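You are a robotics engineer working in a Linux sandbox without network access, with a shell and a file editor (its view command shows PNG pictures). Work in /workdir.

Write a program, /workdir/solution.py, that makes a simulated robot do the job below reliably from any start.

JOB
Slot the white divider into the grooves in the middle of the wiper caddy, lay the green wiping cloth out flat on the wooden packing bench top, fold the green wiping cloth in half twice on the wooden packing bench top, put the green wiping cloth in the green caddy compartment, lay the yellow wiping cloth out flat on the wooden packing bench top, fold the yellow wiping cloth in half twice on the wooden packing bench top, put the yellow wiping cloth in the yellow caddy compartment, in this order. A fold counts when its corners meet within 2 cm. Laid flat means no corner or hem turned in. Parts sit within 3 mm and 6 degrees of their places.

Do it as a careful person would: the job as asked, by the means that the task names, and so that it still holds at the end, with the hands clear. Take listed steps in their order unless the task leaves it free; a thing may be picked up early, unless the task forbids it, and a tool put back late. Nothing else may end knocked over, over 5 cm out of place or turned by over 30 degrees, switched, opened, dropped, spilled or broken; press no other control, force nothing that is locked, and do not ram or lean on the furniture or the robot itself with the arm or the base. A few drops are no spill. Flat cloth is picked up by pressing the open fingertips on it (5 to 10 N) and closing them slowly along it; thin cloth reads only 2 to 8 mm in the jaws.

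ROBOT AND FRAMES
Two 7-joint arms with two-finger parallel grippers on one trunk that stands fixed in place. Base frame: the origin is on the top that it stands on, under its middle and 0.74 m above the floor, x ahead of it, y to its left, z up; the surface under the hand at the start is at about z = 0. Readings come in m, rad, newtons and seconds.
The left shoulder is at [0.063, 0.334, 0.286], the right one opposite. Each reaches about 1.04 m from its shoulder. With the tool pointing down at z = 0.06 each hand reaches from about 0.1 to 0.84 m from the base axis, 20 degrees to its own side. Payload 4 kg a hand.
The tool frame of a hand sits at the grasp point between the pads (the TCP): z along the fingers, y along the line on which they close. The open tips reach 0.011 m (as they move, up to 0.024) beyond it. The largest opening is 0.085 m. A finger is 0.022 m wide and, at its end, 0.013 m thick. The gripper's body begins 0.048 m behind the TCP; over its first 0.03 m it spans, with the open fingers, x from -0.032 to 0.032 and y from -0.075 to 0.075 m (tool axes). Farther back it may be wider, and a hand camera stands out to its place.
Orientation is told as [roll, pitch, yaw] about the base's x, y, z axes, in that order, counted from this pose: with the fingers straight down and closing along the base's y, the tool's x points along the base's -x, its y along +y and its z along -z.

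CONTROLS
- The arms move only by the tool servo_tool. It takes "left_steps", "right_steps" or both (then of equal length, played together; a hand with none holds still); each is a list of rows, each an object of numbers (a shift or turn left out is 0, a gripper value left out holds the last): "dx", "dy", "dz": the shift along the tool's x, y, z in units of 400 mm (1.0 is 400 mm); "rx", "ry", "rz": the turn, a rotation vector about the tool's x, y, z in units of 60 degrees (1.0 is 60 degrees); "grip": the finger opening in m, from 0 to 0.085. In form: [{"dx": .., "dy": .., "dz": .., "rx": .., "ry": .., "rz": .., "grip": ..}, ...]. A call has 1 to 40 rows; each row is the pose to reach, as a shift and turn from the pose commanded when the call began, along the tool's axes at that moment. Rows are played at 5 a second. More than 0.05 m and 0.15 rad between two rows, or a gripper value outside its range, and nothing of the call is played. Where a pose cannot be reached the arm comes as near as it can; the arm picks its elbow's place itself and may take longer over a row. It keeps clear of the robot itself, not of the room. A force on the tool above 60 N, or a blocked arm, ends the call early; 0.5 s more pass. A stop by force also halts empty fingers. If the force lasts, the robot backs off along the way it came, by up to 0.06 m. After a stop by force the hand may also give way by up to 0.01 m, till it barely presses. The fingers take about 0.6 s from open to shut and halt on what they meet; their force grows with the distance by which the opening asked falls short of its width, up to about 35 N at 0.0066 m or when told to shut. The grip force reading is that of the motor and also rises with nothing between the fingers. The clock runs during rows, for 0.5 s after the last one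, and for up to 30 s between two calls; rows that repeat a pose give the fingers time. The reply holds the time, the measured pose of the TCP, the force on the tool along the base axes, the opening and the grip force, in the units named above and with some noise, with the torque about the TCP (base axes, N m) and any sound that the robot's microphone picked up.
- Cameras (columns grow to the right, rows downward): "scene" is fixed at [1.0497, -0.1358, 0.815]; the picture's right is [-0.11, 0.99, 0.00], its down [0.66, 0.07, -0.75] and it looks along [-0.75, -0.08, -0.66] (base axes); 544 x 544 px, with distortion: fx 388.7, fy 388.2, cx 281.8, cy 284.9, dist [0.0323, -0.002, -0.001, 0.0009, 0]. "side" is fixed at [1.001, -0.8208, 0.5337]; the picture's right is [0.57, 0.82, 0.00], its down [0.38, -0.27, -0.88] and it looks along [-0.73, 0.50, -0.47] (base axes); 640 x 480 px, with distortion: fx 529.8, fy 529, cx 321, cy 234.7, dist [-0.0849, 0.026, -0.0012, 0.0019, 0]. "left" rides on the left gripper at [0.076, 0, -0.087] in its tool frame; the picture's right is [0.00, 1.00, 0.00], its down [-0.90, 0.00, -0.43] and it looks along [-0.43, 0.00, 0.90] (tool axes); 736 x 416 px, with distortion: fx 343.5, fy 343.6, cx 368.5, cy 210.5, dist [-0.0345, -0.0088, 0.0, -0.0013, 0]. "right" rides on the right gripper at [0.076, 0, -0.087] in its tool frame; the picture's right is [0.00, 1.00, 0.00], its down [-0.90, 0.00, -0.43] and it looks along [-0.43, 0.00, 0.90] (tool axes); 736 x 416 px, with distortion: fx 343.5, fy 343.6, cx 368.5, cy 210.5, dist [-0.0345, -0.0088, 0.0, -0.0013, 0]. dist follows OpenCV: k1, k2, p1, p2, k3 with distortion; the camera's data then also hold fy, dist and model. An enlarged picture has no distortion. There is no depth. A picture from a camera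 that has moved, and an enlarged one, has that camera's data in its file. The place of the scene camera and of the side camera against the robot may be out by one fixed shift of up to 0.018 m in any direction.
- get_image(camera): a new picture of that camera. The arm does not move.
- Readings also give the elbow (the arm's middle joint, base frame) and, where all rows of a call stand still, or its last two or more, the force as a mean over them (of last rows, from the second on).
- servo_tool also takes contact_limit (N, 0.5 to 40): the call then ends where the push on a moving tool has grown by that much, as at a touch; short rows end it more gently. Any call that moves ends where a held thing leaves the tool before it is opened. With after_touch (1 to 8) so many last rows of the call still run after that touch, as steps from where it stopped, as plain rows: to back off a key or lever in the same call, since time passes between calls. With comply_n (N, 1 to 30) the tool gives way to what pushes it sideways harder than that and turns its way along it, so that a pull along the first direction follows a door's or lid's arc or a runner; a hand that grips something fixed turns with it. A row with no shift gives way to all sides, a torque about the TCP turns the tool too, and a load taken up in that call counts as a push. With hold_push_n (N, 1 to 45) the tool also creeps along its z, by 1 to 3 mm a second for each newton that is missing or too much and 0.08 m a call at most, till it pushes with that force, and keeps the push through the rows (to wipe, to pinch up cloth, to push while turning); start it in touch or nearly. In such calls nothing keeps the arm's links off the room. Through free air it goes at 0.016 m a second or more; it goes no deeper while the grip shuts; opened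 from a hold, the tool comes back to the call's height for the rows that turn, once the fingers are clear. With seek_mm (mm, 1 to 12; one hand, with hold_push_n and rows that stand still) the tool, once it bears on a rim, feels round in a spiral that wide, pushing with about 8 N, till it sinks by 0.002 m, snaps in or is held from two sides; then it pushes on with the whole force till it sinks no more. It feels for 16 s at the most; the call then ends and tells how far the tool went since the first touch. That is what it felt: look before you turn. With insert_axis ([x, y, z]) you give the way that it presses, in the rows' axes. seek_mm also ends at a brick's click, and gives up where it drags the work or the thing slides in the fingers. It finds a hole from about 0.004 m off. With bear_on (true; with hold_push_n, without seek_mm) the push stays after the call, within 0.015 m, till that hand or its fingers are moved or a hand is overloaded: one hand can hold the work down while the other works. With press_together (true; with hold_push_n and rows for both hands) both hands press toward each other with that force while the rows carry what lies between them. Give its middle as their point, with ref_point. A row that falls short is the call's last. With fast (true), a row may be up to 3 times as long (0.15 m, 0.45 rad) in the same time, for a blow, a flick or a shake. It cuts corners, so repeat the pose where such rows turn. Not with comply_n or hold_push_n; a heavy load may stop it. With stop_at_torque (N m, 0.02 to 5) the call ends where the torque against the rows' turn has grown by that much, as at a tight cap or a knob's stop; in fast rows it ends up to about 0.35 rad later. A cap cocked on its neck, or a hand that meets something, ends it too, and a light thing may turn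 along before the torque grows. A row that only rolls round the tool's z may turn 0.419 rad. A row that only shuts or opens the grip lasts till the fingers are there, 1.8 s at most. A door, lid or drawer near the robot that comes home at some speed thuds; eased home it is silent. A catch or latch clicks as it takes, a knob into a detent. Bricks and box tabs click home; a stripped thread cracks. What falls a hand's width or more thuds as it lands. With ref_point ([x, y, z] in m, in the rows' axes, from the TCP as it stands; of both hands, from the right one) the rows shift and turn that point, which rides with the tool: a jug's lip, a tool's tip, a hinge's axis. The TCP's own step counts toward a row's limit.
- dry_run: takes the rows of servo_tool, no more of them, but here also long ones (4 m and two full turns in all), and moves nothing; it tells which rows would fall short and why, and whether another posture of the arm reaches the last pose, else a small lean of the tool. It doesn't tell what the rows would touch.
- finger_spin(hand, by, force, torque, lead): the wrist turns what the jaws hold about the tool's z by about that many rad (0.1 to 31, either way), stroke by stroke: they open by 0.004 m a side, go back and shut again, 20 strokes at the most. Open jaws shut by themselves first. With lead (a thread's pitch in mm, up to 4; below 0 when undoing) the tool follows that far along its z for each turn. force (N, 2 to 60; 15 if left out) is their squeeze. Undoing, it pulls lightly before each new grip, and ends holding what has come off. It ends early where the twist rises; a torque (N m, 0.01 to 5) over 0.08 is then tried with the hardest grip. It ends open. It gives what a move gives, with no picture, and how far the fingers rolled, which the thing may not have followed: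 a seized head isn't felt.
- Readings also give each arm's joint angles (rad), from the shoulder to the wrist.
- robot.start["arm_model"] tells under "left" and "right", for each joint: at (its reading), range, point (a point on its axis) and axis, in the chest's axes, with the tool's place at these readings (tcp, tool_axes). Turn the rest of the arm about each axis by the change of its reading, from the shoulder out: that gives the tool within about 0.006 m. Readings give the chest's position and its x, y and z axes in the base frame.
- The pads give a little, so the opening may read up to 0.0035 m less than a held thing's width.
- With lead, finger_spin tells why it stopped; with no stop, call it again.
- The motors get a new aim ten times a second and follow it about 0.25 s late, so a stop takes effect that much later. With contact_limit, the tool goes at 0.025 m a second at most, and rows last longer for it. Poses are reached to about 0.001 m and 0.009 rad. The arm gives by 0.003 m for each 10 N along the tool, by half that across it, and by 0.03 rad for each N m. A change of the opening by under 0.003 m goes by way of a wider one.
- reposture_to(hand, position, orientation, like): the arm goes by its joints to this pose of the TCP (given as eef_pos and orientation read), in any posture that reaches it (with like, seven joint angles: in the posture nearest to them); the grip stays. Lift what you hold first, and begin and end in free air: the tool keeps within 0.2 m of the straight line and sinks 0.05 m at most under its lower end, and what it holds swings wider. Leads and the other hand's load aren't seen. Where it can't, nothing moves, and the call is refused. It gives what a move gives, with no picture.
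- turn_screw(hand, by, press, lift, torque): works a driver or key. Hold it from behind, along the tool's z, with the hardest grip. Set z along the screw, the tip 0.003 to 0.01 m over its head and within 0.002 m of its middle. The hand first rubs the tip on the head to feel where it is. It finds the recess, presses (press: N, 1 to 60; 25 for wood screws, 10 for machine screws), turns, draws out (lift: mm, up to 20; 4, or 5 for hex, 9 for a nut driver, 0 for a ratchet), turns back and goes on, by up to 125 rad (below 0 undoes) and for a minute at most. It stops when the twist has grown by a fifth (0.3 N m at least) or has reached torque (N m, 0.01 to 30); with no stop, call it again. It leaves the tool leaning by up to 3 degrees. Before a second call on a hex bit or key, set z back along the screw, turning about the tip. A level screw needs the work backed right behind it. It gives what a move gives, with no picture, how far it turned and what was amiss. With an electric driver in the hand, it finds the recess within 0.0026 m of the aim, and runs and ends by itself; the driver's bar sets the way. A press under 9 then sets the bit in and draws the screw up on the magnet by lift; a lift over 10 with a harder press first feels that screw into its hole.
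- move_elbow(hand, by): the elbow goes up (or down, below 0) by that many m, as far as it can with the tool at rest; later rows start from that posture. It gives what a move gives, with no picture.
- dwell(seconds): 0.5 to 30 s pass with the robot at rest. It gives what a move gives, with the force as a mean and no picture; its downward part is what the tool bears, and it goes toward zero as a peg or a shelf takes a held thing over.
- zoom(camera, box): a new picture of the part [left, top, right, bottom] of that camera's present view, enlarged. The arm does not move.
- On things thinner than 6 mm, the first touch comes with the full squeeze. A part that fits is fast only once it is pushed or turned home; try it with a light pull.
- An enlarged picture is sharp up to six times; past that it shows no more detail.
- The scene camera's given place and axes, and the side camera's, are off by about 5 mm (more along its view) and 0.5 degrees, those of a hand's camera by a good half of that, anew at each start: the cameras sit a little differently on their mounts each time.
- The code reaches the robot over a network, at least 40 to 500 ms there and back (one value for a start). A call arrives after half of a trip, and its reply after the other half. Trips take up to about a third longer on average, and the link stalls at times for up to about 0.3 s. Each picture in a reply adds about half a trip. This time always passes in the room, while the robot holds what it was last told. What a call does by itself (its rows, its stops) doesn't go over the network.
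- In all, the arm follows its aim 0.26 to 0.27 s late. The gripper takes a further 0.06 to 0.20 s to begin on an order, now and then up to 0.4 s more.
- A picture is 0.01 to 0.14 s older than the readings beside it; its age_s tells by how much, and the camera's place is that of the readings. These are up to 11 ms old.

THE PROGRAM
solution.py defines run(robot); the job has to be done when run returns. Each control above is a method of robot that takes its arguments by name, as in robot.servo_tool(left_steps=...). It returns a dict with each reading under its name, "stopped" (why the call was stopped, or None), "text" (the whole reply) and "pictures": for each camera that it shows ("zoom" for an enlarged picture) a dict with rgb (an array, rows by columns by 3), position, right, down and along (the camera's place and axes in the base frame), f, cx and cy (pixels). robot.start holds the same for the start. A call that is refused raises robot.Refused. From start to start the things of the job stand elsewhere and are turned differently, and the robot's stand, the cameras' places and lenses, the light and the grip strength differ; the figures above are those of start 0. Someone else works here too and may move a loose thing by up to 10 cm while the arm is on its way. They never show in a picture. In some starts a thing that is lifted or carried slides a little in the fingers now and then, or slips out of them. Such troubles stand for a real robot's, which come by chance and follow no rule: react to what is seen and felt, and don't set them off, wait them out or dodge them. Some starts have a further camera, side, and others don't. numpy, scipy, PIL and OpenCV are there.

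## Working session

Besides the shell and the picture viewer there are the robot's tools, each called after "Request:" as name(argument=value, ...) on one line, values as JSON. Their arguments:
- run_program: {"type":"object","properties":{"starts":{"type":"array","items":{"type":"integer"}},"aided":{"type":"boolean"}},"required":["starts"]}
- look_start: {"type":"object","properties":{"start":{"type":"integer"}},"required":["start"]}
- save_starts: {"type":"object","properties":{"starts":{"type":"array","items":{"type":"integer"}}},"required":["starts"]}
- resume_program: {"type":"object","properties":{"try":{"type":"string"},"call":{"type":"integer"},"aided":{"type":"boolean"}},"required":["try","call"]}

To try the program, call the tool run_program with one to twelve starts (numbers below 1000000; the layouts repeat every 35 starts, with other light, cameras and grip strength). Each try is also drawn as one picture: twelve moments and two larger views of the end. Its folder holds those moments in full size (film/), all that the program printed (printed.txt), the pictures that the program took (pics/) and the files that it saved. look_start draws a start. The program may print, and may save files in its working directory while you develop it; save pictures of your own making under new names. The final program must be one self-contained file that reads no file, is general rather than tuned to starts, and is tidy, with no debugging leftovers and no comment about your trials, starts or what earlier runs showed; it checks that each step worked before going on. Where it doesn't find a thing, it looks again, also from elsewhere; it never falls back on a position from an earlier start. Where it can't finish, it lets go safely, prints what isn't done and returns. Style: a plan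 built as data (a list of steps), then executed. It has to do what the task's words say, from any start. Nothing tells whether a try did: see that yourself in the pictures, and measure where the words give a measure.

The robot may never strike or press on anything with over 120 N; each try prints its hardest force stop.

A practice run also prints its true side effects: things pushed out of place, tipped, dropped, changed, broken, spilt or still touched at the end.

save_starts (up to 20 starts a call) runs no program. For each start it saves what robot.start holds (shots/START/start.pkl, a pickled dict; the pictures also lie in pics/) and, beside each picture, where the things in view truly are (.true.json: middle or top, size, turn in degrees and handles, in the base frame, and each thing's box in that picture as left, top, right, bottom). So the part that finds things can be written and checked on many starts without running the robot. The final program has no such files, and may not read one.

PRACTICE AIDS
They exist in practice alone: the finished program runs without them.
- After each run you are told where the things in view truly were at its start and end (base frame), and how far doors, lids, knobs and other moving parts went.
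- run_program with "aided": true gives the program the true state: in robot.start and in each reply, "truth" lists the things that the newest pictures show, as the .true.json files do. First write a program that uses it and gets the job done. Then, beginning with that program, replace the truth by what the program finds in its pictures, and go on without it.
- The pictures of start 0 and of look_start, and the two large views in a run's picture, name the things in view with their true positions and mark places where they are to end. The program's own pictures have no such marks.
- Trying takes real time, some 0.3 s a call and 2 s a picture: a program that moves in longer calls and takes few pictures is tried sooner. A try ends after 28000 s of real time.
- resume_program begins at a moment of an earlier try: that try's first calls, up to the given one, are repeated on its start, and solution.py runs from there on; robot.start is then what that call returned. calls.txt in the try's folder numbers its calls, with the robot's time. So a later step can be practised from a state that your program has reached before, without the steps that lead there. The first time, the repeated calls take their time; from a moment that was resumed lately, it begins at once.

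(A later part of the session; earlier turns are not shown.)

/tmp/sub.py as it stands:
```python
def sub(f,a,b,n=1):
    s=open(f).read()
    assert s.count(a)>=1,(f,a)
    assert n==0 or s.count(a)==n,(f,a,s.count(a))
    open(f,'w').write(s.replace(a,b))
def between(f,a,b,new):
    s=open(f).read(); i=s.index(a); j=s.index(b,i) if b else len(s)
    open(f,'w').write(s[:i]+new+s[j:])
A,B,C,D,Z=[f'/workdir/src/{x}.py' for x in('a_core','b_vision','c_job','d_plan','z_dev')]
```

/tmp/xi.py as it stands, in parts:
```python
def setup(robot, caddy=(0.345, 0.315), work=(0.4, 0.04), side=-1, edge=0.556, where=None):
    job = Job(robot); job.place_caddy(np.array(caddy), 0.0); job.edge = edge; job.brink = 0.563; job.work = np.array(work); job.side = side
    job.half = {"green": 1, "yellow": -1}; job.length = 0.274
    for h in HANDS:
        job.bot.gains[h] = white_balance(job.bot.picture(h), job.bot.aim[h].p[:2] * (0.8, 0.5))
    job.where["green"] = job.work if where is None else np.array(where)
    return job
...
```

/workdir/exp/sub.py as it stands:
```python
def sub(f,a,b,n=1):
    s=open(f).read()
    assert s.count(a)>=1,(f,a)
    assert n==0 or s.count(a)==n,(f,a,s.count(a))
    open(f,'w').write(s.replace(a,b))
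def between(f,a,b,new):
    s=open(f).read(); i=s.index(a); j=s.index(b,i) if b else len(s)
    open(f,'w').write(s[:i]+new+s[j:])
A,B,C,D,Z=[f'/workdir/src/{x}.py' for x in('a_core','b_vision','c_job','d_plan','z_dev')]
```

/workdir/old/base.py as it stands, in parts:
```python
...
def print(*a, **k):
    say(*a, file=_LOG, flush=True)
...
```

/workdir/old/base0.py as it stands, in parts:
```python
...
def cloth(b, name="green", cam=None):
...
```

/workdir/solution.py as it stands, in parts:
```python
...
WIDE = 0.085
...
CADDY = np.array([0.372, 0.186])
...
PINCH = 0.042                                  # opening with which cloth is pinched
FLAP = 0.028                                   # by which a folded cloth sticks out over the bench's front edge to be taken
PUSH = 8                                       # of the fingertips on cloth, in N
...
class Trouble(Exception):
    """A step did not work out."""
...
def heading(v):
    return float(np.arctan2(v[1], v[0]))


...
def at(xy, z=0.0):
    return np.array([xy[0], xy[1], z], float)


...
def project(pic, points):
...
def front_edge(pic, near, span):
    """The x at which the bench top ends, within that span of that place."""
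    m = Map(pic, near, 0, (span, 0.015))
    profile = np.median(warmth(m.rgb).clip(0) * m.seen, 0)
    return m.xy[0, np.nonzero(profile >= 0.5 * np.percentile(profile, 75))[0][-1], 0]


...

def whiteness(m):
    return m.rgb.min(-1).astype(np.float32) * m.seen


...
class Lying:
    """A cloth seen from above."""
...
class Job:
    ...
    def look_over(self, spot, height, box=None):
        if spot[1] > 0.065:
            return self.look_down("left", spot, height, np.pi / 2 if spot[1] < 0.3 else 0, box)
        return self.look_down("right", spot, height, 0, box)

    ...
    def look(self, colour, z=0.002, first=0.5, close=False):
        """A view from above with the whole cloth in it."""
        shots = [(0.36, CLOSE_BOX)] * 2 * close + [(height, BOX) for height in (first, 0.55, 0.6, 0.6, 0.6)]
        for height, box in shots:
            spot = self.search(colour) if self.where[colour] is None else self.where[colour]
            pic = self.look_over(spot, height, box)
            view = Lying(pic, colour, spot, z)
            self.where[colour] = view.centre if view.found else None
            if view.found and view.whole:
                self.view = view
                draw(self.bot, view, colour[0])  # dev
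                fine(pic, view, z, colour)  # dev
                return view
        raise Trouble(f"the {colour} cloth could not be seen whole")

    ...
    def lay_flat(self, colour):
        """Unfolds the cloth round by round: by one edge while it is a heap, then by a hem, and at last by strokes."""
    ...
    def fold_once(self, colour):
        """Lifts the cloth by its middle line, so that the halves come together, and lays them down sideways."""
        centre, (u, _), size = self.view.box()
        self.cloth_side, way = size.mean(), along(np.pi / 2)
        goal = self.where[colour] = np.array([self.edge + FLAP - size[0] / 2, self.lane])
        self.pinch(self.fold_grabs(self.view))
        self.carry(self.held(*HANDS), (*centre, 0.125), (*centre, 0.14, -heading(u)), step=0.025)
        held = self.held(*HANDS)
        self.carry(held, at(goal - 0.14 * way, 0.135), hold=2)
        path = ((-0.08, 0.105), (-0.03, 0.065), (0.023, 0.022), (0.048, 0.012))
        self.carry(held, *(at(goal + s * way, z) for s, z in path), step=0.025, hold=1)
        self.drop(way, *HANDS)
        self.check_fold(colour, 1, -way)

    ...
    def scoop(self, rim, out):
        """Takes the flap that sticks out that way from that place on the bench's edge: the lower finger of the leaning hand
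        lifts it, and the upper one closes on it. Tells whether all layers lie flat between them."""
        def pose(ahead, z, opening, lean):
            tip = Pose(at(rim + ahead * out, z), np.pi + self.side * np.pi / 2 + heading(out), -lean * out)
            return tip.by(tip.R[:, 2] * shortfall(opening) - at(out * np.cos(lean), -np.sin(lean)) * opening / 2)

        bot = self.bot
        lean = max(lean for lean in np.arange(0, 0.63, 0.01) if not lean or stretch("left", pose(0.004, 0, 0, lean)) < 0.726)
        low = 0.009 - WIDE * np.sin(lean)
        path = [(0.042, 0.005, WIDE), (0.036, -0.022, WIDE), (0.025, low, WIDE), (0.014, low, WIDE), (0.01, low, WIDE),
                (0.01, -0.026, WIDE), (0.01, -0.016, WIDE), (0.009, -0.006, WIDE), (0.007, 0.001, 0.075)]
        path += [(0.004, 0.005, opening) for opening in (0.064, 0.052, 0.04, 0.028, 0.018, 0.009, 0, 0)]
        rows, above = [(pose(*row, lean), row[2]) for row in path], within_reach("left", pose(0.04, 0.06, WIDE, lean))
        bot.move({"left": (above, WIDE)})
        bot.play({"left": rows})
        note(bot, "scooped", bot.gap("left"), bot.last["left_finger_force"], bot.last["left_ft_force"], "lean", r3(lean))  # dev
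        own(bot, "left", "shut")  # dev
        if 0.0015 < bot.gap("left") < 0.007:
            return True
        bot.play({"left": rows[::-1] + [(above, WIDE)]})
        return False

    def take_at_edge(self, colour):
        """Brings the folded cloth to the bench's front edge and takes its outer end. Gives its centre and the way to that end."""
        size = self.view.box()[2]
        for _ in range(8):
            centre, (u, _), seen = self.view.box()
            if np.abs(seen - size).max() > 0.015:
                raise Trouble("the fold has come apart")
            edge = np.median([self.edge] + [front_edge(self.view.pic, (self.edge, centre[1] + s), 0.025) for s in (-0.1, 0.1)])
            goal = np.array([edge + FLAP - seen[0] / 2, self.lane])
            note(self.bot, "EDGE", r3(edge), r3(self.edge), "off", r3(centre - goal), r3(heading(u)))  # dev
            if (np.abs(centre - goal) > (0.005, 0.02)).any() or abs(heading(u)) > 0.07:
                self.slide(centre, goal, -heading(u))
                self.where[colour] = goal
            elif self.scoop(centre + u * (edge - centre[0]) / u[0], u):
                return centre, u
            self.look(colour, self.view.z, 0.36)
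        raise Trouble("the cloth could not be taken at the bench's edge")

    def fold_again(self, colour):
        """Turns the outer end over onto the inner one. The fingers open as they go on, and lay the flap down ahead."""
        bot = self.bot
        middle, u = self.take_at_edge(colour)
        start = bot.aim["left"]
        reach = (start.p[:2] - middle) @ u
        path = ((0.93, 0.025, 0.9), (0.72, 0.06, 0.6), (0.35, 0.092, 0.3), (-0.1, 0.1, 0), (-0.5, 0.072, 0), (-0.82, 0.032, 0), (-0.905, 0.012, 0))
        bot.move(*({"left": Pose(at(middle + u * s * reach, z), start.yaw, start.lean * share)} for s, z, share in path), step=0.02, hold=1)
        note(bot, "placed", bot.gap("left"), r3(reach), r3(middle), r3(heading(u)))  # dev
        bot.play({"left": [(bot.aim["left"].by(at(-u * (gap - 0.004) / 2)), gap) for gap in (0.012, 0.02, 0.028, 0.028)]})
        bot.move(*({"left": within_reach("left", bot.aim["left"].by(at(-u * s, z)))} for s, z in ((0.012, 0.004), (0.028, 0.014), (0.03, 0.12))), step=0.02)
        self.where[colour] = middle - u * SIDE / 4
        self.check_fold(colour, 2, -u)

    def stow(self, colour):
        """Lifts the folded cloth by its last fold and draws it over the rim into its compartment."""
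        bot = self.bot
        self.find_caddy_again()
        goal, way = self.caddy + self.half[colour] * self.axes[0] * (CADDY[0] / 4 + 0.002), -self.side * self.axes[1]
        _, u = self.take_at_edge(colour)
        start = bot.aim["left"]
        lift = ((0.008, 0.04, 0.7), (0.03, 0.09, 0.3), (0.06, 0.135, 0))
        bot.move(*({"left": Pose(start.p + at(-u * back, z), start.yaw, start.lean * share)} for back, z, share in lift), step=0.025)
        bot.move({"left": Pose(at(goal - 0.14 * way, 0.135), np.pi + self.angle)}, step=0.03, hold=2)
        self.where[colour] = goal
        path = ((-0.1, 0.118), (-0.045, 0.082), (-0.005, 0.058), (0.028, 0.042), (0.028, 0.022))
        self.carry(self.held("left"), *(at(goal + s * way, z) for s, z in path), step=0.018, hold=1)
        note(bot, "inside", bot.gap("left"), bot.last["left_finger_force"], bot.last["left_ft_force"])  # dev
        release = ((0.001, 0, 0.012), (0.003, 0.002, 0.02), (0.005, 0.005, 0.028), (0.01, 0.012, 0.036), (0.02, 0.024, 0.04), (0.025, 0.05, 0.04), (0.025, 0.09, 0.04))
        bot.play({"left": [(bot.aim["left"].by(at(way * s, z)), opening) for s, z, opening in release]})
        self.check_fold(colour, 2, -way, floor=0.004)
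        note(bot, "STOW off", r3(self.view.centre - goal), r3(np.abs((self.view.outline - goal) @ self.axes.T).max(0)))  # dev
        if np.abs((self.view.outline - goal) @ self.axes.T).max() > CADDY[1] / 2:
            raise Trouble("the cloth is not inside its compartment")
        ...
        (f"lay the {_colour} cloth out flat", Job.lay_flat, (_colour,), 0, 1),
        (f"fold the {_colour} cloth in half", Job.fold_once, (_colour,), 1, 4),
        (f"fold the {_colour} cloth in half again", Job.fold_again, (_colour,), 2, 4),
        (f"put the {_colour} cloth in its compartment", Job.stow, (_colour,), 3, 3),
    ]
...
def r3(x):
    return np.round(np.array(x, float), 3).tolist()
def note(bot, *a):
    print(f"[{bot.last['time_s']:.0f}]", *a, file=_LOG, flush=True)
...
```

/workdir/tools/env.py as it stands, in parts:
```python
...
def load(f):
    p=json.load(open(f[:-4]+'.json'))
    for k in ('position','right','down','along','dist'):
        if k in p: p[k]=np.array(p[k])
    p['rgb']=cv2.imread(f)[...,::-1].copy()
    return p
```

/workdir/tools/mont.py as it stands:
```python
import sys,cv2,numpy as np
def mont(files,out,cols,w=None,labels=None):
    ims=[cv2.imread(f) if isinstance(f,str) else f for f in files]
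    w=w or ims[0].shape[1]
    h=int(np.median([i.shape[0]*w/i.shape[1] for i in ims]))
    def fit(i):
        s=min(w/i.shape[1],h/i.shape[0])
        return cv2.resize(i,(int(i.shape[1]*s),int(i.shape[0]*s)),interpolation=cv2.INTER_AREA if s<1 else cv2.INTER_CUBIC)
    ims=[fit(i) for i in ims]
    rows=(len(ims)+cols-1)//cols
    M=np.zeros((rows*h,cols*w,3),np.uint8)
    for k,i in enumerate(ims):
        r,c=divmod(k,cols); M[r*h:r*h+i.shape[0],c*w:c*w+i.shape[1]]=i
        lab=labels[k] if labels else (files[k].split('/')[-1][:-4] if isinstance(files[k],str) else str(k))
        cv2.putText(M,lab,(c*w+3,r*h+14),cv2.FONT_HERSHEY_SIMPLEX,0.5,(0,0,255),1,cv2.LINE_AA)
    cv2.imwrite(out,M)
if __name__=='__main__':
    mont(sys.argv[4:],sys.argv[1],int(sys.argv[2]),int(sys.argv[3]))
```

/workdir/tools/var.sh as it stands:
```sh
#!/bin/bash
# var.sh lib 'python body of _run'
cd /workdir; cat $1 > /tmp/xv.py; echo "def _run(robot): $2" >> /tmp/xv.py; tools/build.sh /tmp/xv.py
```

```bash
cd /workdir; for s in 100 101 102 119; do echo == $s; grep -v "settle\|spread\|pinch" runs/106_start$s/log.txt | cut -c1-170; done
```

```text
== 100
[0] STEP find the caddy and the cloths
[28] caddy [0.346, -0.084] 0.001 edge 0.57 [0.402, 0.191] 0.971 bias {'left': [-0.0, -0.002, -0.0], 'right': [-0.002, 0.004, 0.001]}
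[28] STEP slot the divider into the caddy
[45] divider [0.4367, 0.0852, 10.4517, 0.177, 0.0156]
[63] in touch [0.345, -0.087, 0.059]
[66] in touch [0.344, -0.087, 0.059]
[69] in touch [0.348, -0.087, 0.058]
[80] FAILED the divider did not go down in its grooves
[87] STEP find the caddy and the cloths
[117] caddy [0.348, -0.085] -0.006 edge 0.573 [0.405, 0.191] 0.971 bias {'left': [-0.001, -0.002, -0.0], 'right': [-0.002, 0.004, 0.001]}
[117] STEP slot the divider into the caddy
[132] divider [0.4382, 0.0859, 10.6448, 0.1775, 0.0156]
[154] in [0.348, -0.084, 0.016] [0.5, 0.9, 5.3]
[162] seated [-0.0006, 0.0003, -0.0017, -0.001]
[162] STEP lay the green cloth out flat
[173] look 1 g area 0.379 at [0.403, -0.638] flaws [2.0, 2.4, 7.5] hems [9.1] box [0.193, 0.186] misfit [0.051, 0.063] relief 0.70
[173] PICK flaw 1.662 right
[219] look 2 g area 0.524 at [0.363, 0.168] flaws [0.9, 4.1, 5.5, 6.3] hems [3.9] box [0.291, 0.198] misfit [0.076, 0.107] relief 0.64
[219] RELAY cost 3.679 span 0.17 turn 1.174 way -1.0
[269] look 3 g area 0.879 at [0.418, 0.165] flaws [1.3, 1.4, 2.9, 6.3] hems [2.4] box [0.269, 0.268] misfit [0.045, 0.056] relief 0.43
[269] RELAY cost 2.809 span 0.269 turn 1.42 way -1.0
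[311] look 4 g area 1.003 at [0.422, 0.179] flaws [1.5, 1.6, 2.4, 3.5] hems [2.5] box [0.274, 0.275] misfit [0.006, 0.009] relief 0.10
[311] IRON left [-0.601, 0.799] 0.08
[322]   !left p=[0.311, 0.327, 0.013] miss=0.107 0.00 f=[-0.1, -0.8, 0.3] gap=0.0797 q=[-0.13, 0.5, -0.18, 2.49, 0.54, 0.17, -1.2] stopped in row 2 (left hand): the held 
[329] look 5 g area 1.005 at [0.389, 0.226] flaws [1.6, 1.7, 2.0, 2.2] hems [2.5] box [0.274, 0.275] misfit [0.004, 0.005] relief 0.08
[329] FLAT
[329] STEP fold the green cloth in half
[363] look 6 g area 0.489 at [0.458, 0.21] flaws [2.0, 2.3, 3.5, 4.2] hems [3.1] box [0.266, 0.138] misfit [0.013, 0.01] relief 0.32
[363] FOLD 1 extra [-0.009, 0.001] overhang 0.0 gap 0.012 misfit [0.013, 0.01] relief 0.325
[363] STEP fold the green cloth in half again
[363] EDGE 0.57 0.573 off [-0.007, -0.001] 0.017
[377] look 7 g area 0.456 at [0.454, 0.21] flaws [1.7, 2.3, 2.4, 2.4] hems [3.2] box [0.247, 0.138] misfit [0.003, 0.004] relief 0.19
[377] FAILED the fold has come apart
== 101
[0] STEP find the caddy and the cloths
[31] caddy [0.346, -0.084] 0.002 edge 0.567 [0.399, 0.191] 0.972 bias {'left': [0.002, 0.004, 0.001], 'right': [-0.001, -0.001, -0.0]}
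[31] STEP slot the divider into the caddy
[43] divider [0.3417, 0.11, -53.5075, 0.1721, 0.0152]
[60] in [0.347, -0.085, 0.017] [-0.6, 0.4, 0.9]
[67] seated [0.0003, -0.0012, 0.0007, -0.0006]
[67] STEP lay the green cloth out flat
[75] look 1 g area 0.356 at [0.361, -0.614] flaws [2.5, 2.9, 7.6, 9.1] hems [9.6] box [0.2, 0.172] misfit [0.06, 0.058] relief 0.82
[75] PICK flaw 1.801 right
[100] look 2 g area 0.380 at [0.359, -0.615] flaws [1.8, 2.4, 4.3, 6.8] hems [8.0] box [0.207, 0.175] misfit [0.051, 0.06] relief 0.82
[100] PICK flaw 1.42 right
[140] look 3 g area 0.357 at [0.358, 0.173] flaws [3.6, 7.1, 9.8, 11.1] hems [7.5] box [0.317, 0.112] misfit [0.047, 0.06] relief 0.65
[140] RELAY cost 7.717 span 0.223 turn -1.365 way -1.0
[189] look 4 g area 0.363 at [0.343, 0.167] flaws [8.0, 8.0, 11.2, 13.1] hems [15.5] box [0.103, 0.312] misfit [0.035, 0.045] relief 0.71
[189] PICK flaw 1.735 right
[224] look 5 g area 0.368 at [0.351, 0.181] flaws [4.4, 4.7, 7.1, 8.7] hems [14.1] box [0.281, 0.115] misfit [0.042, 0.03] relief 0.68
[224] PICK flaw 2.36 right
[263] look 6 g area 0.323 at [0.31, 0.21] flaws [4.8, 6.3, 6.4, 7.2] hems [11.3] box [0.207, 0.142] misfit [0.041, 0.056] relief 0.69
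[263] RELAY cost 11.334 span 0.19 turn 1.734 way -1.0
[312] look 7 g area 0.312 at [0.32, 0.17] flaws [5.1, 6.1, 6.4, 7.3] hems [13.6] box [0.165, 0.184] misfit [0.051, 0.073] relief 0.76
[312] PICK flaw 2.089 right
[353] look 8 g area 0.315 at [0.346, 0.197] flaws [1.8, 4.2, 8.6, 9.2] hems [] box [0.252, 0.117] misfit [0.038, 0.049] relief 0.79
[353] PICK flaw 1.916 right
[392] look 9 g area 0.294 at [0.301, 0.167] flaws [3.6, 3.9, 5.4, 6.5] hems [14.9] box [0.232, 0.111] misfit [0.029, 0.037] relief 0.78
[392] PICK flaw 1.818 right
[425] look 10 g area 0.309 at [0.313, 0.198] flaws [2.8, 5.0, 5.1, 5.7] hems [9.3] box [0.208, 0.138] misfit [0.048, 0.053] relief 0.82
[425] RELAY cost 10.269 span 0.198 turn -1.153 way -1.0
[464]   !left p=[0.302, 0.279, 0.0] miss=0.017 0.04 f=[2.3, -4.0, 22.3] gap=0.0437 q=[0.2, 0.54, -0.0, 2.54, 0.19, 0.02, 1.05] None
[471] look 11 g area 0.435 at [0.377, 0.192] flaws [2.6, 2.9, 8.1, 9.0] hems [6.3] box [0.188, 0.204] misfit [0.035, 0.046] relief 0.81
[471] RELAY cost 7.257 span 0.188 turn -0.447 way 1.0
[512] look 12 g area 0.701 at [0.431, 0.2] flaws [6.7, 6.8, 7.4, 7.9] hems [10.5] box [0.233, 0.253] misfit [0.044, 0.062] relief 0.58
[512] RELAY cost 10.921 span 0.174 turn -1.768 way -1.0
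[530]   !left p=[0.376, 0.102, 0.04] miss=0.305 1.77 f=[0.3, 0.6, -0.6] gap=0.0023 q=[0.43, 0.59, -0.27, 2.02, 0.28, 0.57, -1.05] None
[530]   !right p=[0.513, 0.131, 0.043] miss=0.281 1.77 f=[-0.3, -0.3, 0.3] gap=0.0022 q=[0.79, 1.19, 0.16, 0.6, -0.23, 1.52, -0.48] None
[530] TROUBLE an arm fell short of its pose
[532]   !left p=[0.376, 0.102, 0.04] miss=0.140 0.00 f=[0.3, 0.1, -0.6] gap=0.05 q=[0.43, 0.59, -0.27, 2.02, 0.28, 0.57, -1.05] None
[538] look 13 g area 0.677 at [0.444, 0.19] flaws [4.3, 7.2, 8.1, 8.3] hems [9.2] box [0.25, 0.234] misfit [0.046, 0.058] relief 0.55
[538] RELAY cost 9.019 span 0.132 turn -0.291 way -1.0
[587] look 14 g area 0.761 at [0.382, 0.196] flaws [1.0, 5.2, 6.0, 7.6] hems [3.3] box [0.268, 0.232] misfit [0.039, 0.052] relief 0.66
[587] RELAY cost 3.131 span 0.223 turn -1.494 way -1.0
Traceback (most recent call last):
  File "solution.py", line 1283, in run
    _run(robot)
    ~~~~^^^^^^^
  File "solution.py", line 1230, in run
    action(job, *arguments)
    ~~~~~~^^^^^^^^^^^^^^^^^
  File "solution.py", line 978, in lay_flat
    view = self.look(colour)
  File "solution.py", line 1313, in _limited
    if self.bot.last["time_s"] > LIMIT: raise SystemError("dev time limit")
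                                        ^^^^^^^^^^^^^^^^^^^^^^^^^^^^^^^^^^^
SystemError: dev time limit

== 102
[0] STEP find the caddy and the cloths
[26] caddy [0.345, -0.085] 0.003 edge 0.567 [0.399, 0.191] 0.972 bias {'left': [-0.0, 0.001, 0.0], 'right': [-0.001, -0.0, -0.0]}
[26] STEP slot the divider into the caddy
[40] divider [0.4464, 0.0879, 179.0207, 0.1781, 0.0157]
[58] in [0.345, -0.085, 0.017] [0.9, -0.3, 1.3]
[65] seated [-0.0009, -0.0008, 0.0041, -0.0006]
[65] STEP lay the green cloth out flat
[75] look 1 g area 0.293 at [0.392, -0.617] flaws [1.9, 6.7, 8.5, 9.3] hems [19.7] box [0.194, 0.141] misfit [0.05, 0.042] relief 0.91
[75] PICK flaw 2.423 right
[117] look 2 g area 0.407 at [0.299, 0.172] flaws [3.5, 5.3, 5.6, 8.5] hems [8.4] box [0.203, 0.17] misfit [0.03, 0.033] relief 0.58
[117] RELAY cost 9.559 span 0.158 turn 0.833 way 1.0
[157] look 3 g area 0.479 at [0.445, 0.183] flaws [2.7, 4.1, 5.1, 5.5] hems [7.5] box [0.24, 0.201] misfit [0.085, 0.109] relief 0.58
[157] RELAY cost 7.843 span 0.174 turn -1.709 way -1.0
[208] look 4 g area 0.558 at [0.362, 0.2] flaws [2.6, 3.2, 3.8, 4.8] hems [5.9] box [0.208, 0.234] misfit [0.049, 0.035] relief 0.51
[208] RELAY cost 6.146 span 0.158 turn -1.362 way -1.0
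[257] look 5 g area 0.746 at [0.4, 0.168] flaws [1.4, 3.5, 3.8, 4.6] hems [2.9] box [0.271, 0.221] misfit [0.031, 0.037] relief 0.35
[257] RELAY cost 3.157 span 0.252 turn -1.433 way -1.0
[300] look 6 g area 0.999 at [0.404, 0.206] flaws [1.3, 1.3, 1.8, 4.2] hems [2.3] box [0.273, 0.276] misfit [0.007, 0.009] relief 0.09
[300] FLAT
[300] STEP fold the green cloth in half
[331] look 7 g area 0.507 at [0.457, 0.205] flaws [1.4, 1.8, 1.9, 2.7] hems [2.8] box [0.273, 0.14] misfit [0.008, 0.005] relief 0.10
[331] FOLD 1 extra [-0.001, 0.003] overhang 0.002 gap 0.0 misfit [0.008, 0.005] relief 0.1
[331] STEP fold the green cloth in half again
[331] EDGE 0.569 0.567 off [-0.003, -0.005] -0.008
[338] scooped 0.003 31.7 [-2.3, 0.1, 6.3] lean 0.62
[344] placed 0.003 0.116 [0.457, 0.205] -0.008
[349] look 9 g area 0.262 at [0.389, 0.207] flaws [1.2, 1.4, 2.2, 2.9] hems [5.2] box [0.14, 0.139] misfit [0.003, 0.004] relief 0.15
[349] FOLD 2 extra [0.003, 0.002] overhang 0.003 gap 0.0 misfit [0.003, 0.004] relief 0.146
[349] STEP put the green cloth in its compartment
[361] caddy [0.346, -0.084] 0.003
[361] EDGE 0.57 0.567 off [-0.139, -0.003] -0.01
[378] look 12 g area 0.261 at [0.527, 0.209] flaws [0.9, 1.2, 2.2, 3.5] hems [5.0] box [0.14, 0.14] misfit [0.003, 0.004] relief 0.14
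[378] EDGE 0.569 0.567 off [-0.0, -0.001] 0.0
[385] scooped 0.0046 31.4 [-0.8, -0.2, 3.5] lean 0.62
[396] inside 0.0046 32.1 [-0.1, -0.3, 2.9]
[402] look 15 g area 0.263 at [0.445, -0.092] flaws [1.2, 2.0, 2.3, 3.3] hems [5.4] box [0.139, 0.142] misfit [0.003, 0.004] relief 0.14
[402] FOLD 2 extra [0.002, 0.004] overhang 0.006 gap 0.0 misfit [0.003, 0.004] relief 0.136
[402] STOW off [0.004, -0.008] [0.081, 0.083]
== 119
[0] STEP find the caddy and the cloths
[26]   !right p=[0.341, 0.247, 0.281] miss=0.022 0.04 f=[-0.3, -0.9, -0.6] gap=0.085 q=[0.73, 0.79, -0.85, 0.92, 0.52, 1.4, 0.15] None
[38] caddy [0.344, 0.315] -0.005 edge 0.564 [0.396, 0.039] 0.97 bias {'left': [-0.002, -0.004, -0.001], 'right': [-0.002, 0.004, 0.001]}
[38] STEP slot the divider into the caddy
[46] divider [0.3207, 0.5282, 107.9205, 0.1715, 0.0154]
[67] in [0.343, 0.317, 0.016] [0.7, 1.5, 0.8]
[70] seated [-0.0005, 0.0008, -0.0011, -0.001]
[70] STEP lay the green cloth out flat
[75] look 1 g area 0.324 at [0.404, -0.254] flaws [1.6, 5.8, 7.2, 10.9] hems [22.7] box [0.22, 0.138] misfit [0.044, 0.045] relief 0.98
[75] PICK flaw 1.746 right
[111] look 2 g area 0.528 at [0.37, 0.045] flaws [0.9, 3.7, 6.4, 8.1] hems [6.1] box [0.308, 0.159] misfit [0.061, 0.083] relief 0.39
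[111] RELAY cost 7.159 span 0.135 turn -0.749 way 1.0
[149] look 3 g area 0.758 at [0.4, 0.069] flaws [0.9, 1.5, 2.3, 6.4] hems [2.3] box [0.264, 0.251] misfit [0.065, 0.09] relief 0.36
[149] RELAY cost 1.633 span 0.264 turn -0.126 way -1.0
[188] look 4 g area 0.982 at [0.401, 0.045] flaws [0.7, 1.5, 1.7, 2.3] hems [1.8] box [0.272, 0.271] misfit [0.003, 0.003] relief 0.12
[188] FLAT
[188] STEP fold the green cloth in half
[217] look 5 g area 0.473 at [0.454, 0.086] flaws [1.6, 2.4, 3.6, 3.8] hems [3.2] box [0.263, 0.134] misfit [0.008, 0.004] relief 0.19
[217] FOLD 1 extra [-0.009, -0.002] overhang 0.0 gap 0.0 misfit [0.008, 0.004] relief 0.193
[217] STEP fold the green cloth in half again
[217] EDGE 0.564 0.564 off [-0.006, -0.004] 0.0
[231] look 6 g area 0.459 at [0.456, 0.088] flaws [1.9, 2.0, 5.5, 6.0] hems [3.7] box [0.254, 0.135] misfit [0.007, 0.005] relief 0.36
[231] EDGE 0.564 0.564 off [-0.009, -0.001] 0.0
[242] look 7 g area 0.427 at [0.455, 0.088] flaws [1.7, 2.0, 2.0, 3.4] hems [3.8] box [0.237, 0.135] misfit [0.004, 0.005] relief 0.19
[242] FAILED the fold has come apart
```

```bash
cd /workdir; cat tools/show.sh; tools/show.sh 106 200 10 '.' '.'
```

```text
#!/bin/bash
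# usage: show.sh NNN [width] [cols] [starts regex] [tag regex]: montage of the v*.png of run NNN
cd /workdir
python3 - "$1" "${2:-200}" "${3:-8}" "${4:-.*}" "${5:-.*}" <<'PY'
import sys,glob,re; sys.path.insert(0,'tools')
from mont import mont
F=[];Lb=[]
for d in sorted(glob.glob(f'runs/{sys.argv[1]}_start*'),key=lambda d:int(d.split('start')[1])):
    if not re.fullmatch(sys.argv[4],d.split('start')[1]): continue
    for f in sorted(glob.glob(d+'/v[0-9]*.png'),key=lambda f:int(f.split('/v')[-1].split('_')[0])):
        t=f.split('/')[-1][1:-4]
        if re.fullmatch(sys.argv[5],t.split('_')[1]) or re.fullmatch(sys.argv[5],t.split('_')[0]): F.append(f);Lb.append(d.split('start')[1]+':'+t)
mont(F,'view/a.png',int(sys.argv[3]),int(sys.argv[2]),Lb)
PY
numpy/_core/fromnumeric.py:3860: RuntimeWarning: Mean of empty slice.
  return _methods._mean(a, axis=axis, dtype=dtype,
numpy/_core/_methods.py:144: RuntimeWarning: invalid value encountered in scalar divide
  ret = ret.dtype.type(ret / rcount)
Traceback (most recent call last):
  File "<stdin>", line 9, in <module>
  File "/workdir/tools/mont.py", line 5, in mont
    h=int(np.median([i.shape[0]*w/i.shape[1] for i in ims]))
ValueError: cannot convert float NaN to integer
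```

View /workdir/view/a.png

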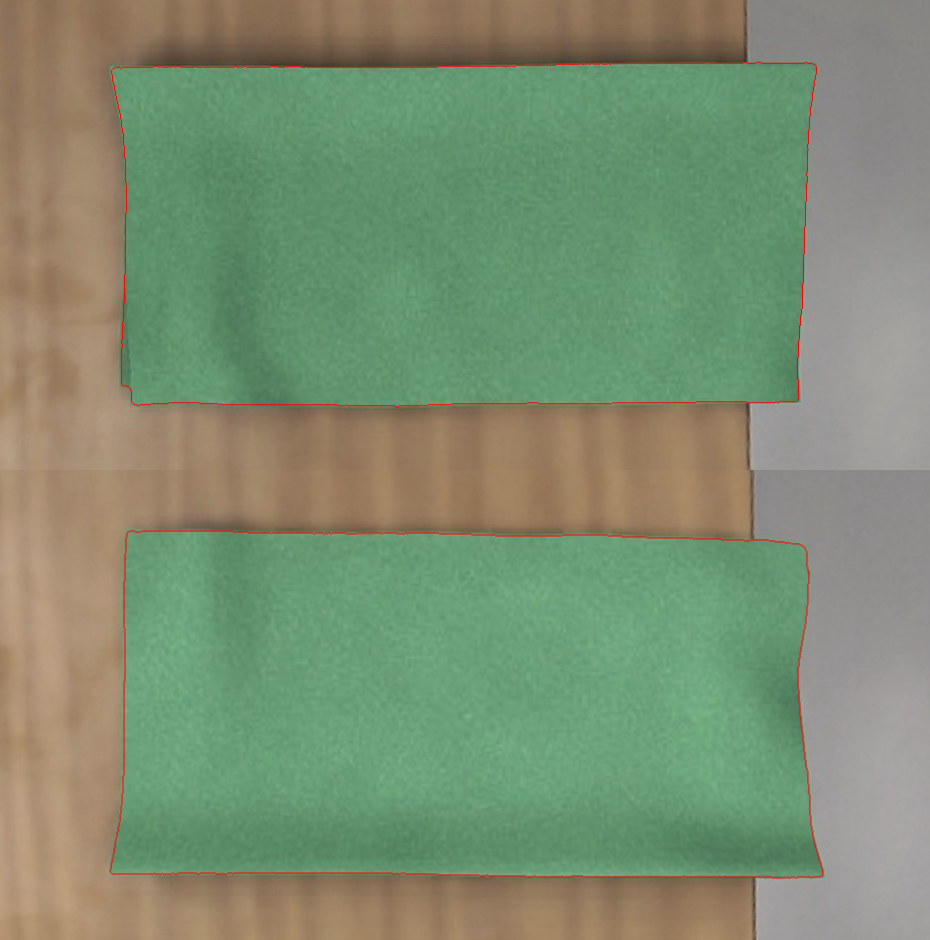

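```bash
cd /workdir; tools/show.sh 106 320 5 '100|102|119' '0[5-9]|1[0-9]'
```

```text
(no output)
```

View /workdir/view/a.png

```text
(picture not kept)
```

```bash
cd /workdir; tools/show.sh 106 320 5 '101'; cp view/a.png view/b.png; grep -n "pinch\|spread" runs/106_start101/log.txt | cut -c1-160; sed -n 1,400p runs/106_start101/calls.txt | awk '$2>=510 || 1' | grep -n "" | sed -n 180,196p | cut -c1-260
```

```text
14:[86] pinch [('r', [0.288, -0.653, 0.003], [0.006, -0.009], 0.0001)]
15:[88] TROUBLE a pinch missed the cloth
18:[114] pinch [('r', [0.354, -0.516, 0.002], [-0.003, -0.005], 0.0047)]
21:[154] pinch [('l', [0.216, 0.17, 0.003], [-0.082, 0.019], 0.0024), ('r', [0.419, 0.131, 0.004], [0.005, -0.004], 0.0049)]
22:[178] spread [(-0.003, 5.1), (-0.002, 13.1)]
26:[199] pinch [('r', [0.409, 0.076, 0.003], [0.006, 0.007], 0.0011)]
30:[240] pinch [('r', [0.267, 0.146, 0.002], [0.005, 0.015], 0.004)]
33:[280] pinch [('l', [0.393, 0.22, 0.004], [-0.048, 0.049], 0.003), ('r', [0.278, 0.239, 0.006], [0.18, 0.06], 0.0069)]
34:[304] spread [(-0.003, 8.7), (-0.002, 6.0)]
38:[328] pinch [('r', [0.25, 0.196, 0.003], [0.004, 0.01], 0.0044)]
41:[370] pinch [('r', [0.414, 0.24, 0.003], [-0.001, 0.007], 0.0036)]
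44:[403] pinch [('r', [0.213, 0.133, 0.004], [0.009, 0.002], 0.0042)]
47:[445] pinch [('l', [0.203, 0.214, 0.006], [-0.211, 0.064], 0.008), ('r', [0.37, 0.137, 0.003], [-0.001, 0.002], 0.0047)]
49:[464] spread [(0.0, 22.3), (0.0, 5.9)]
52:[488] pinch [('l', [0.396, 0.267, 0.003], [-0.001, -0.005], 0.0038), ('r', [0.465, 0.14, 0.003], [-0.029, 0.161], 0.0024)]
53:[507] spread [(-0.002, 8.3), (-0.002, 4.5)]
56:[528] pinch [('l', [0.379, 0.101, 0.002], [0.018, 0.001], 0.0023), ('r', [0.514, 0.131, 0.004], [-0.191, -0.033], 0.0052)]
63:[556] pinch [('l', [0.351, 0.183, 0.004], [0.051, -0.274], 0.0047), ('r', [0.378, 0.104, 0.005], [-0.085, 0.272], 0.0041)]
64:[578] spread [(-0.001, 2.7), (0.0, 5.4)]
68:[608] pinch [('l', [0.297, 0.119, 0.002], [-0.002, 0.0], 0.0022), ('r', [0.493, 0.107, 0.002], [0.003, -0.002], 0.0025)]
69:[631] spread [(-0.003, 6.8), (-0.003, 3.6)]
180:180 508.3 s servo_tool
181:181 511.8 s servo_tool
182:182 511.9 s zoom
183:183 516.7 s servo_tool
184:184 518.6 s servo_tool
185:185 527.2 s servo_tool
186:186 528.3 s servo_tool
187:187 529.9 s servo_tool
188:188 531.2 s servo_tool
189:189 532.1 s servo_tool
190:190 533.4 s servo_tool
191:191 534.8 s servo_tool
192:192 538.5 s servo_tool
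193:193 538.7 s zoom
194:194 544.2 s servo_tool
195:195 546.1 s servo_tool
196:196 554.8 s servo_tool
```

View /workdir/view/b.png

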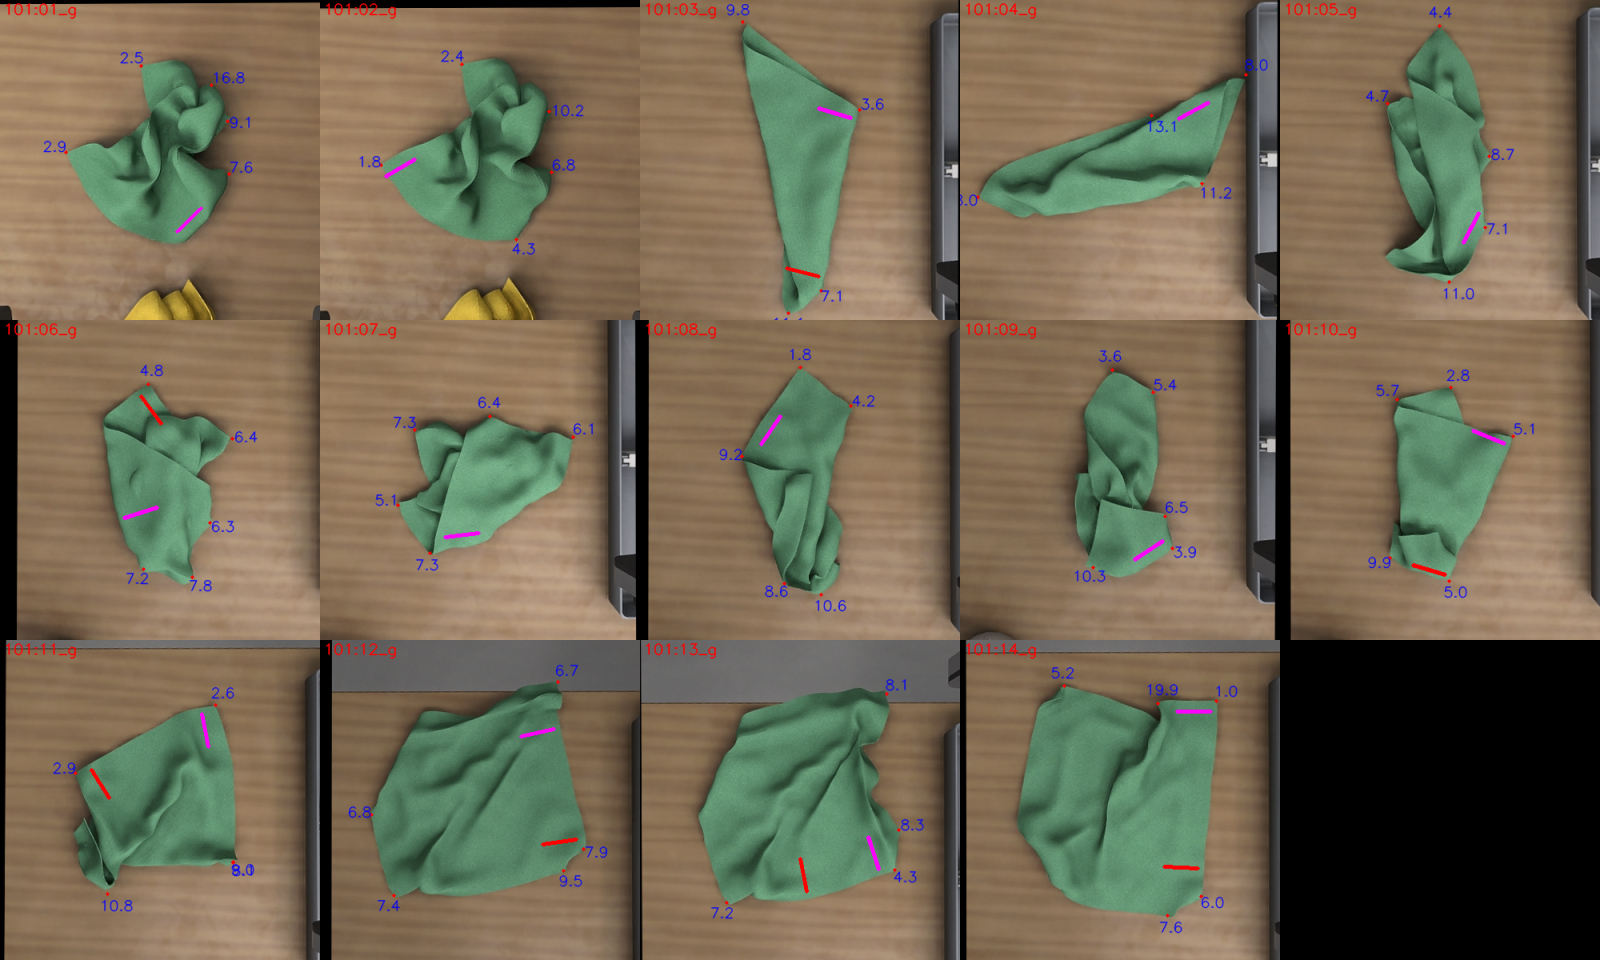

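```bash
cd /workdir
python3 - <<'E'
exec(open('/tmp/sub.py').read())
sub(A,'FLAP = 0.028 ','FLAP = 0.023 ')
sub(C,'np.array([self.edge + FLAP - size[0] / 2, self.lane])\n        self.pinch','np.array([self.edge - 0.004 - size[0] / 2, self.lane])\n        self.pinch')
between(C,'        path = [(0.042, 0.005, WIDE)','        rows, above','''        path = [(0.04, 0.005, WIDE), (0.034, -0.022, WIDE), (0.022, low, WIDE), (0.01, low, WIDE), (0.004, low, WIDE), (0.004, low, WIDE),
                (0.009, -0.028, WIDE), (0.012, -0.019, WIDE), (0.011, -0.01, WIDE), (0.008, -0.002, WIDE), (0.005, 0.004, 0.075)]
        path += [(0.003, 0.006, opening) for opening in (0.064, 0.052, 0.04, 0.028, 0.018, 0.009, 0, 0)]
''')
between(C,'        size = self.view.box()[2]\n        for _ in range(8)','            note(self.bot, "EDGE"','''        size = self.view.box()[2]
        for _ in range(6):
            centre, (u, _), seen = self.view.box()
            if (np.abs(seen - size) > (0.025, 0.015)).any():
                raise Trouble("the fold has come apart")
            centre += u * (size[0] - seen[0]) / 2
            edge = np.median([self.edge] + [front_edge(self.view.pic, (self.edge, centre[1] + s), 0.025) for s in (-0.1, 0.1)])
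            goal = np.array([edge + FLAP - size[0] / 2, self.lane])
''')
sub(C,'r3(centre - goal), r3(heading(u)))','r3(centre - goal), r3(heading(u)), "droop", r3(size[0] - seen[0]))')
sub(C,'> (0.005, 0.02)).any()','> (0.004, 0.02)).any()')
sub(C,'(-0.905, 0.012, 0)','(-0.915, 0.012, 0)')
sub(C,'0.135), np.pi + self.angle)}','0.135), np.pi + self.angle + 0.06)}')
sub(C,'''            pic = self.look_over(spot, height, box)
            view = Lying(''','''            pic = hide_signs(self.look_over(spot, height, box), self.caddy, self.axes)
            view = Lying(''')
sub(B,'def whiteness(m):','''def hide_signs(pic, centre, axes):
    """The picture with the coloured signs on the caddy's end walls painted grey, so that they are not taken for cloth."""
    rgb = pic["rgb"].copy()
    for end in (1, -1):
        box = [at(centre + (end * (CADDY[0] / 2 + x), y) @ axes, z) for x in (-0.007, 0.004) for y in (-0.06, 0.06) for z in (0.012, 0.047)]
        pixels = project(pic, box)
        if np.abs(pixels).max() < 4 * len(rgb):
            cv2.fillConvexPoly(rgb, cv2.convexHull(pixels.round().astype(np.int32)), (90, 90, 90))
    return {**pic, "rgb": rgb}


def whiteness(m):''')
sub(D,'(_colour,), 1, 4)','(_colour,), 1, 5)'); sub(D,'(_colour,), 2, 4)','(_colour,), 2, 5)'); sub(D,'(_colour,), 3, 3)','(_colour,), 3, 4)')
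E
sed -i 's/edge=0.556/edge=0.567/; s/job.brink = 0.563/job.lane = 0.09/' /tmp/xi.py
cat >> /tmp/xi.py <<'E'
def go(robot, half=1):
    job = setup(robot); job.lay_flat("green")
    with suppress(Trouble): job.fold_once("green")
    with suppress(Trouble): job.fold_again("green")
    job.half["green"] = half; job.stow("green")
E
tools/var.sh /tmp/xi.py 'go(robot, 1)'; python3 - <<'E'
import pickle,cv2,numpy as np,glob,os
os.chdir('/tmp'); src=open('/workdir/solution.py').read(); exec(src)
ims=[]
for f,c in (('106_start102/w15',(0.346,-0.084)),('105_start8/w17',(0.344,0.315)),('106_start102/w06',(0.346,-0.084))):
    pic,colour,_,z=pickle.load(open(f'/workdir/runs/{f}.pkl','rb')); pic['rgb']=cv2.imdecode(pic['rgb'],1)
    p=hide_signs(pic,np.array(c),np.eye(2)); print(p['rgb'].shape)
    for q in (pic,p): ims.append(cv2.resize(q['rgb'][...,::-1],(400,400)))
cv2.imwrite('/workdir/view/a.png',np.vstack([np.hstack(ims[::2]),np.hstack(ims[1::2])]))
E
```

```text
undefined set() {'brink'}
(416, 736, 3)
(416, 736, 3)
(416, 736, 3)
```

View /workdir/view/a.png

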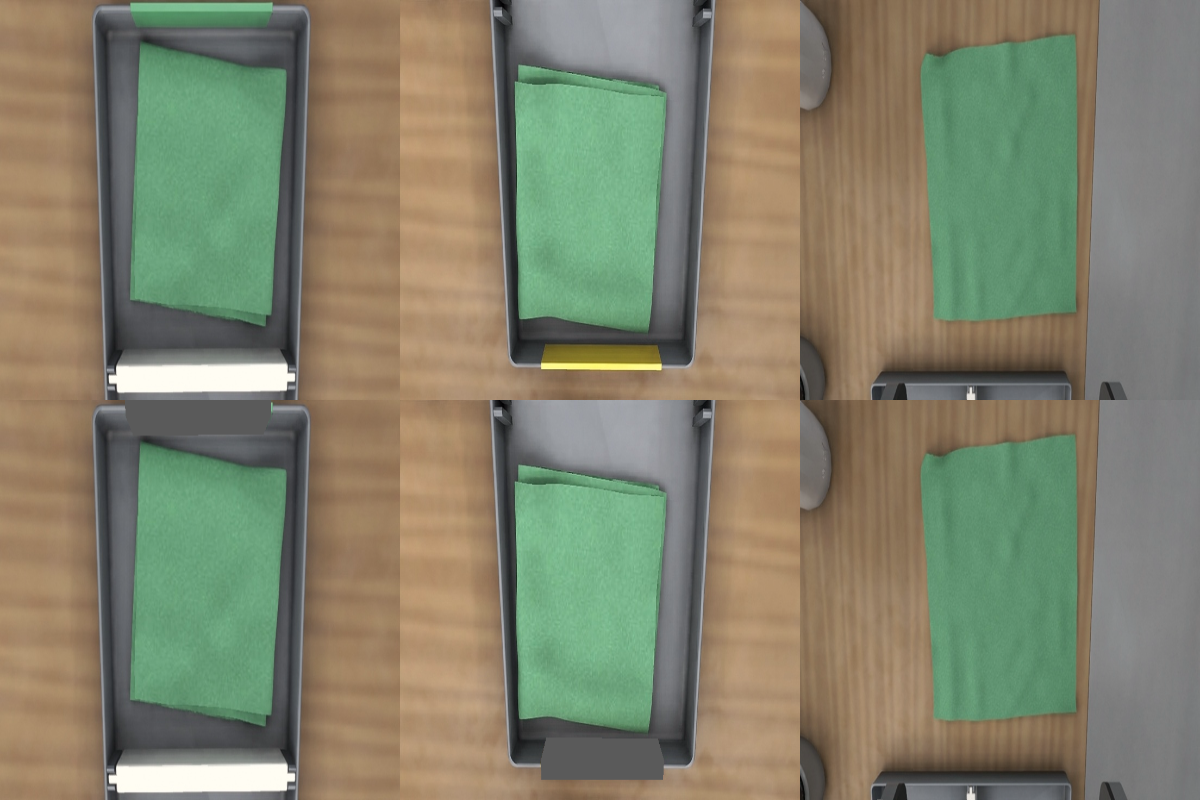

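```bash
cd /workdir; sed -i 's/for y in (-0.06, 0.06) for z in (0.012/for y in (-0.066, 0.066) for z in (0.012/' src/b_vision.py; tools/var.sh /tmp/xi.py 'go(robot, 1)'
```

```text
undefined set() {'brink'}
```

Request:
resume_program(try="048_start8", call=43)

```text
start 8: the program ran to its end; ended at 246 s after 62 calls; force stops 0; side effects: wc green is still touched; picture: runs/107_start8/film.png
truly, at the start (base frame, m): white divider middle [0.415, 0.525, 0.018], turned 48.0 degrees; green wiping cloth middle [0.404, -0.317, 0.016]; wooden packing bench top top [0.17, 0.175, 0.0], turned -90.0 degrees; green caddy compartment top [0.44, 0.315, 0.004], turned 90.0 degrees; yellow wiping cloth middle [0.132, -0.185, 0.021]; yellow caddy compartment top [0.25, 0.315, 0.004], turned 90.0 degrees; wiper caddy middle [0.345, 0.315, 0.02], turned 90.0 degrees
truly, at the end (base frame, m): white divider middle [0.415, 0.525, 0.018], turned 48.0 degrees; green wiping cloth middle [0.524, 0.088, 0.007]; wooden packing bench top top [0.17, 0.175, 0.0], turned -90.0 degrees; green caddy compartment top [0.442, 0.313, 0.004], turned 90.0 degrees; yellow wiping cloth middle [0.132, -0.185, 0.021]; yellow caddy compartment top [0.252, 0.314, 0.004], turned 90.0 degrees; loose chain link middle [0.403, 0.0, -0.193], turned 94.0 degrees; white crossbar middle [0.402, 0.185, -0.199], turned 93.0 degrees; white crossbar middle [0.402, 0.237, -0.199], turned 86.0 degrees; wiper caddy middle [0.347, 0.313, 0.02], turned 90.0 degrees; white crossbar middle [0.402, 0.289, -0.199], turned 90.0 degrees; white crossbar middle [0.402, 0.341, -0.199], turned 93.0 degrees; white crossbar middle [0.402, 0.393, -0.199], turned 86.0 degrees; chain kit board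 middle [0.31, 0.315, -0.215], turned 90.0 degrees
truly, parts that move: blue sample box left side turns from 90 (shut) to 0 (open) degrees: 0 at the start, 0 to 0 on the way, 0 at the end
EXC Trouble(Refused('row 20 steps farther than a row can; nothing moved'))
```

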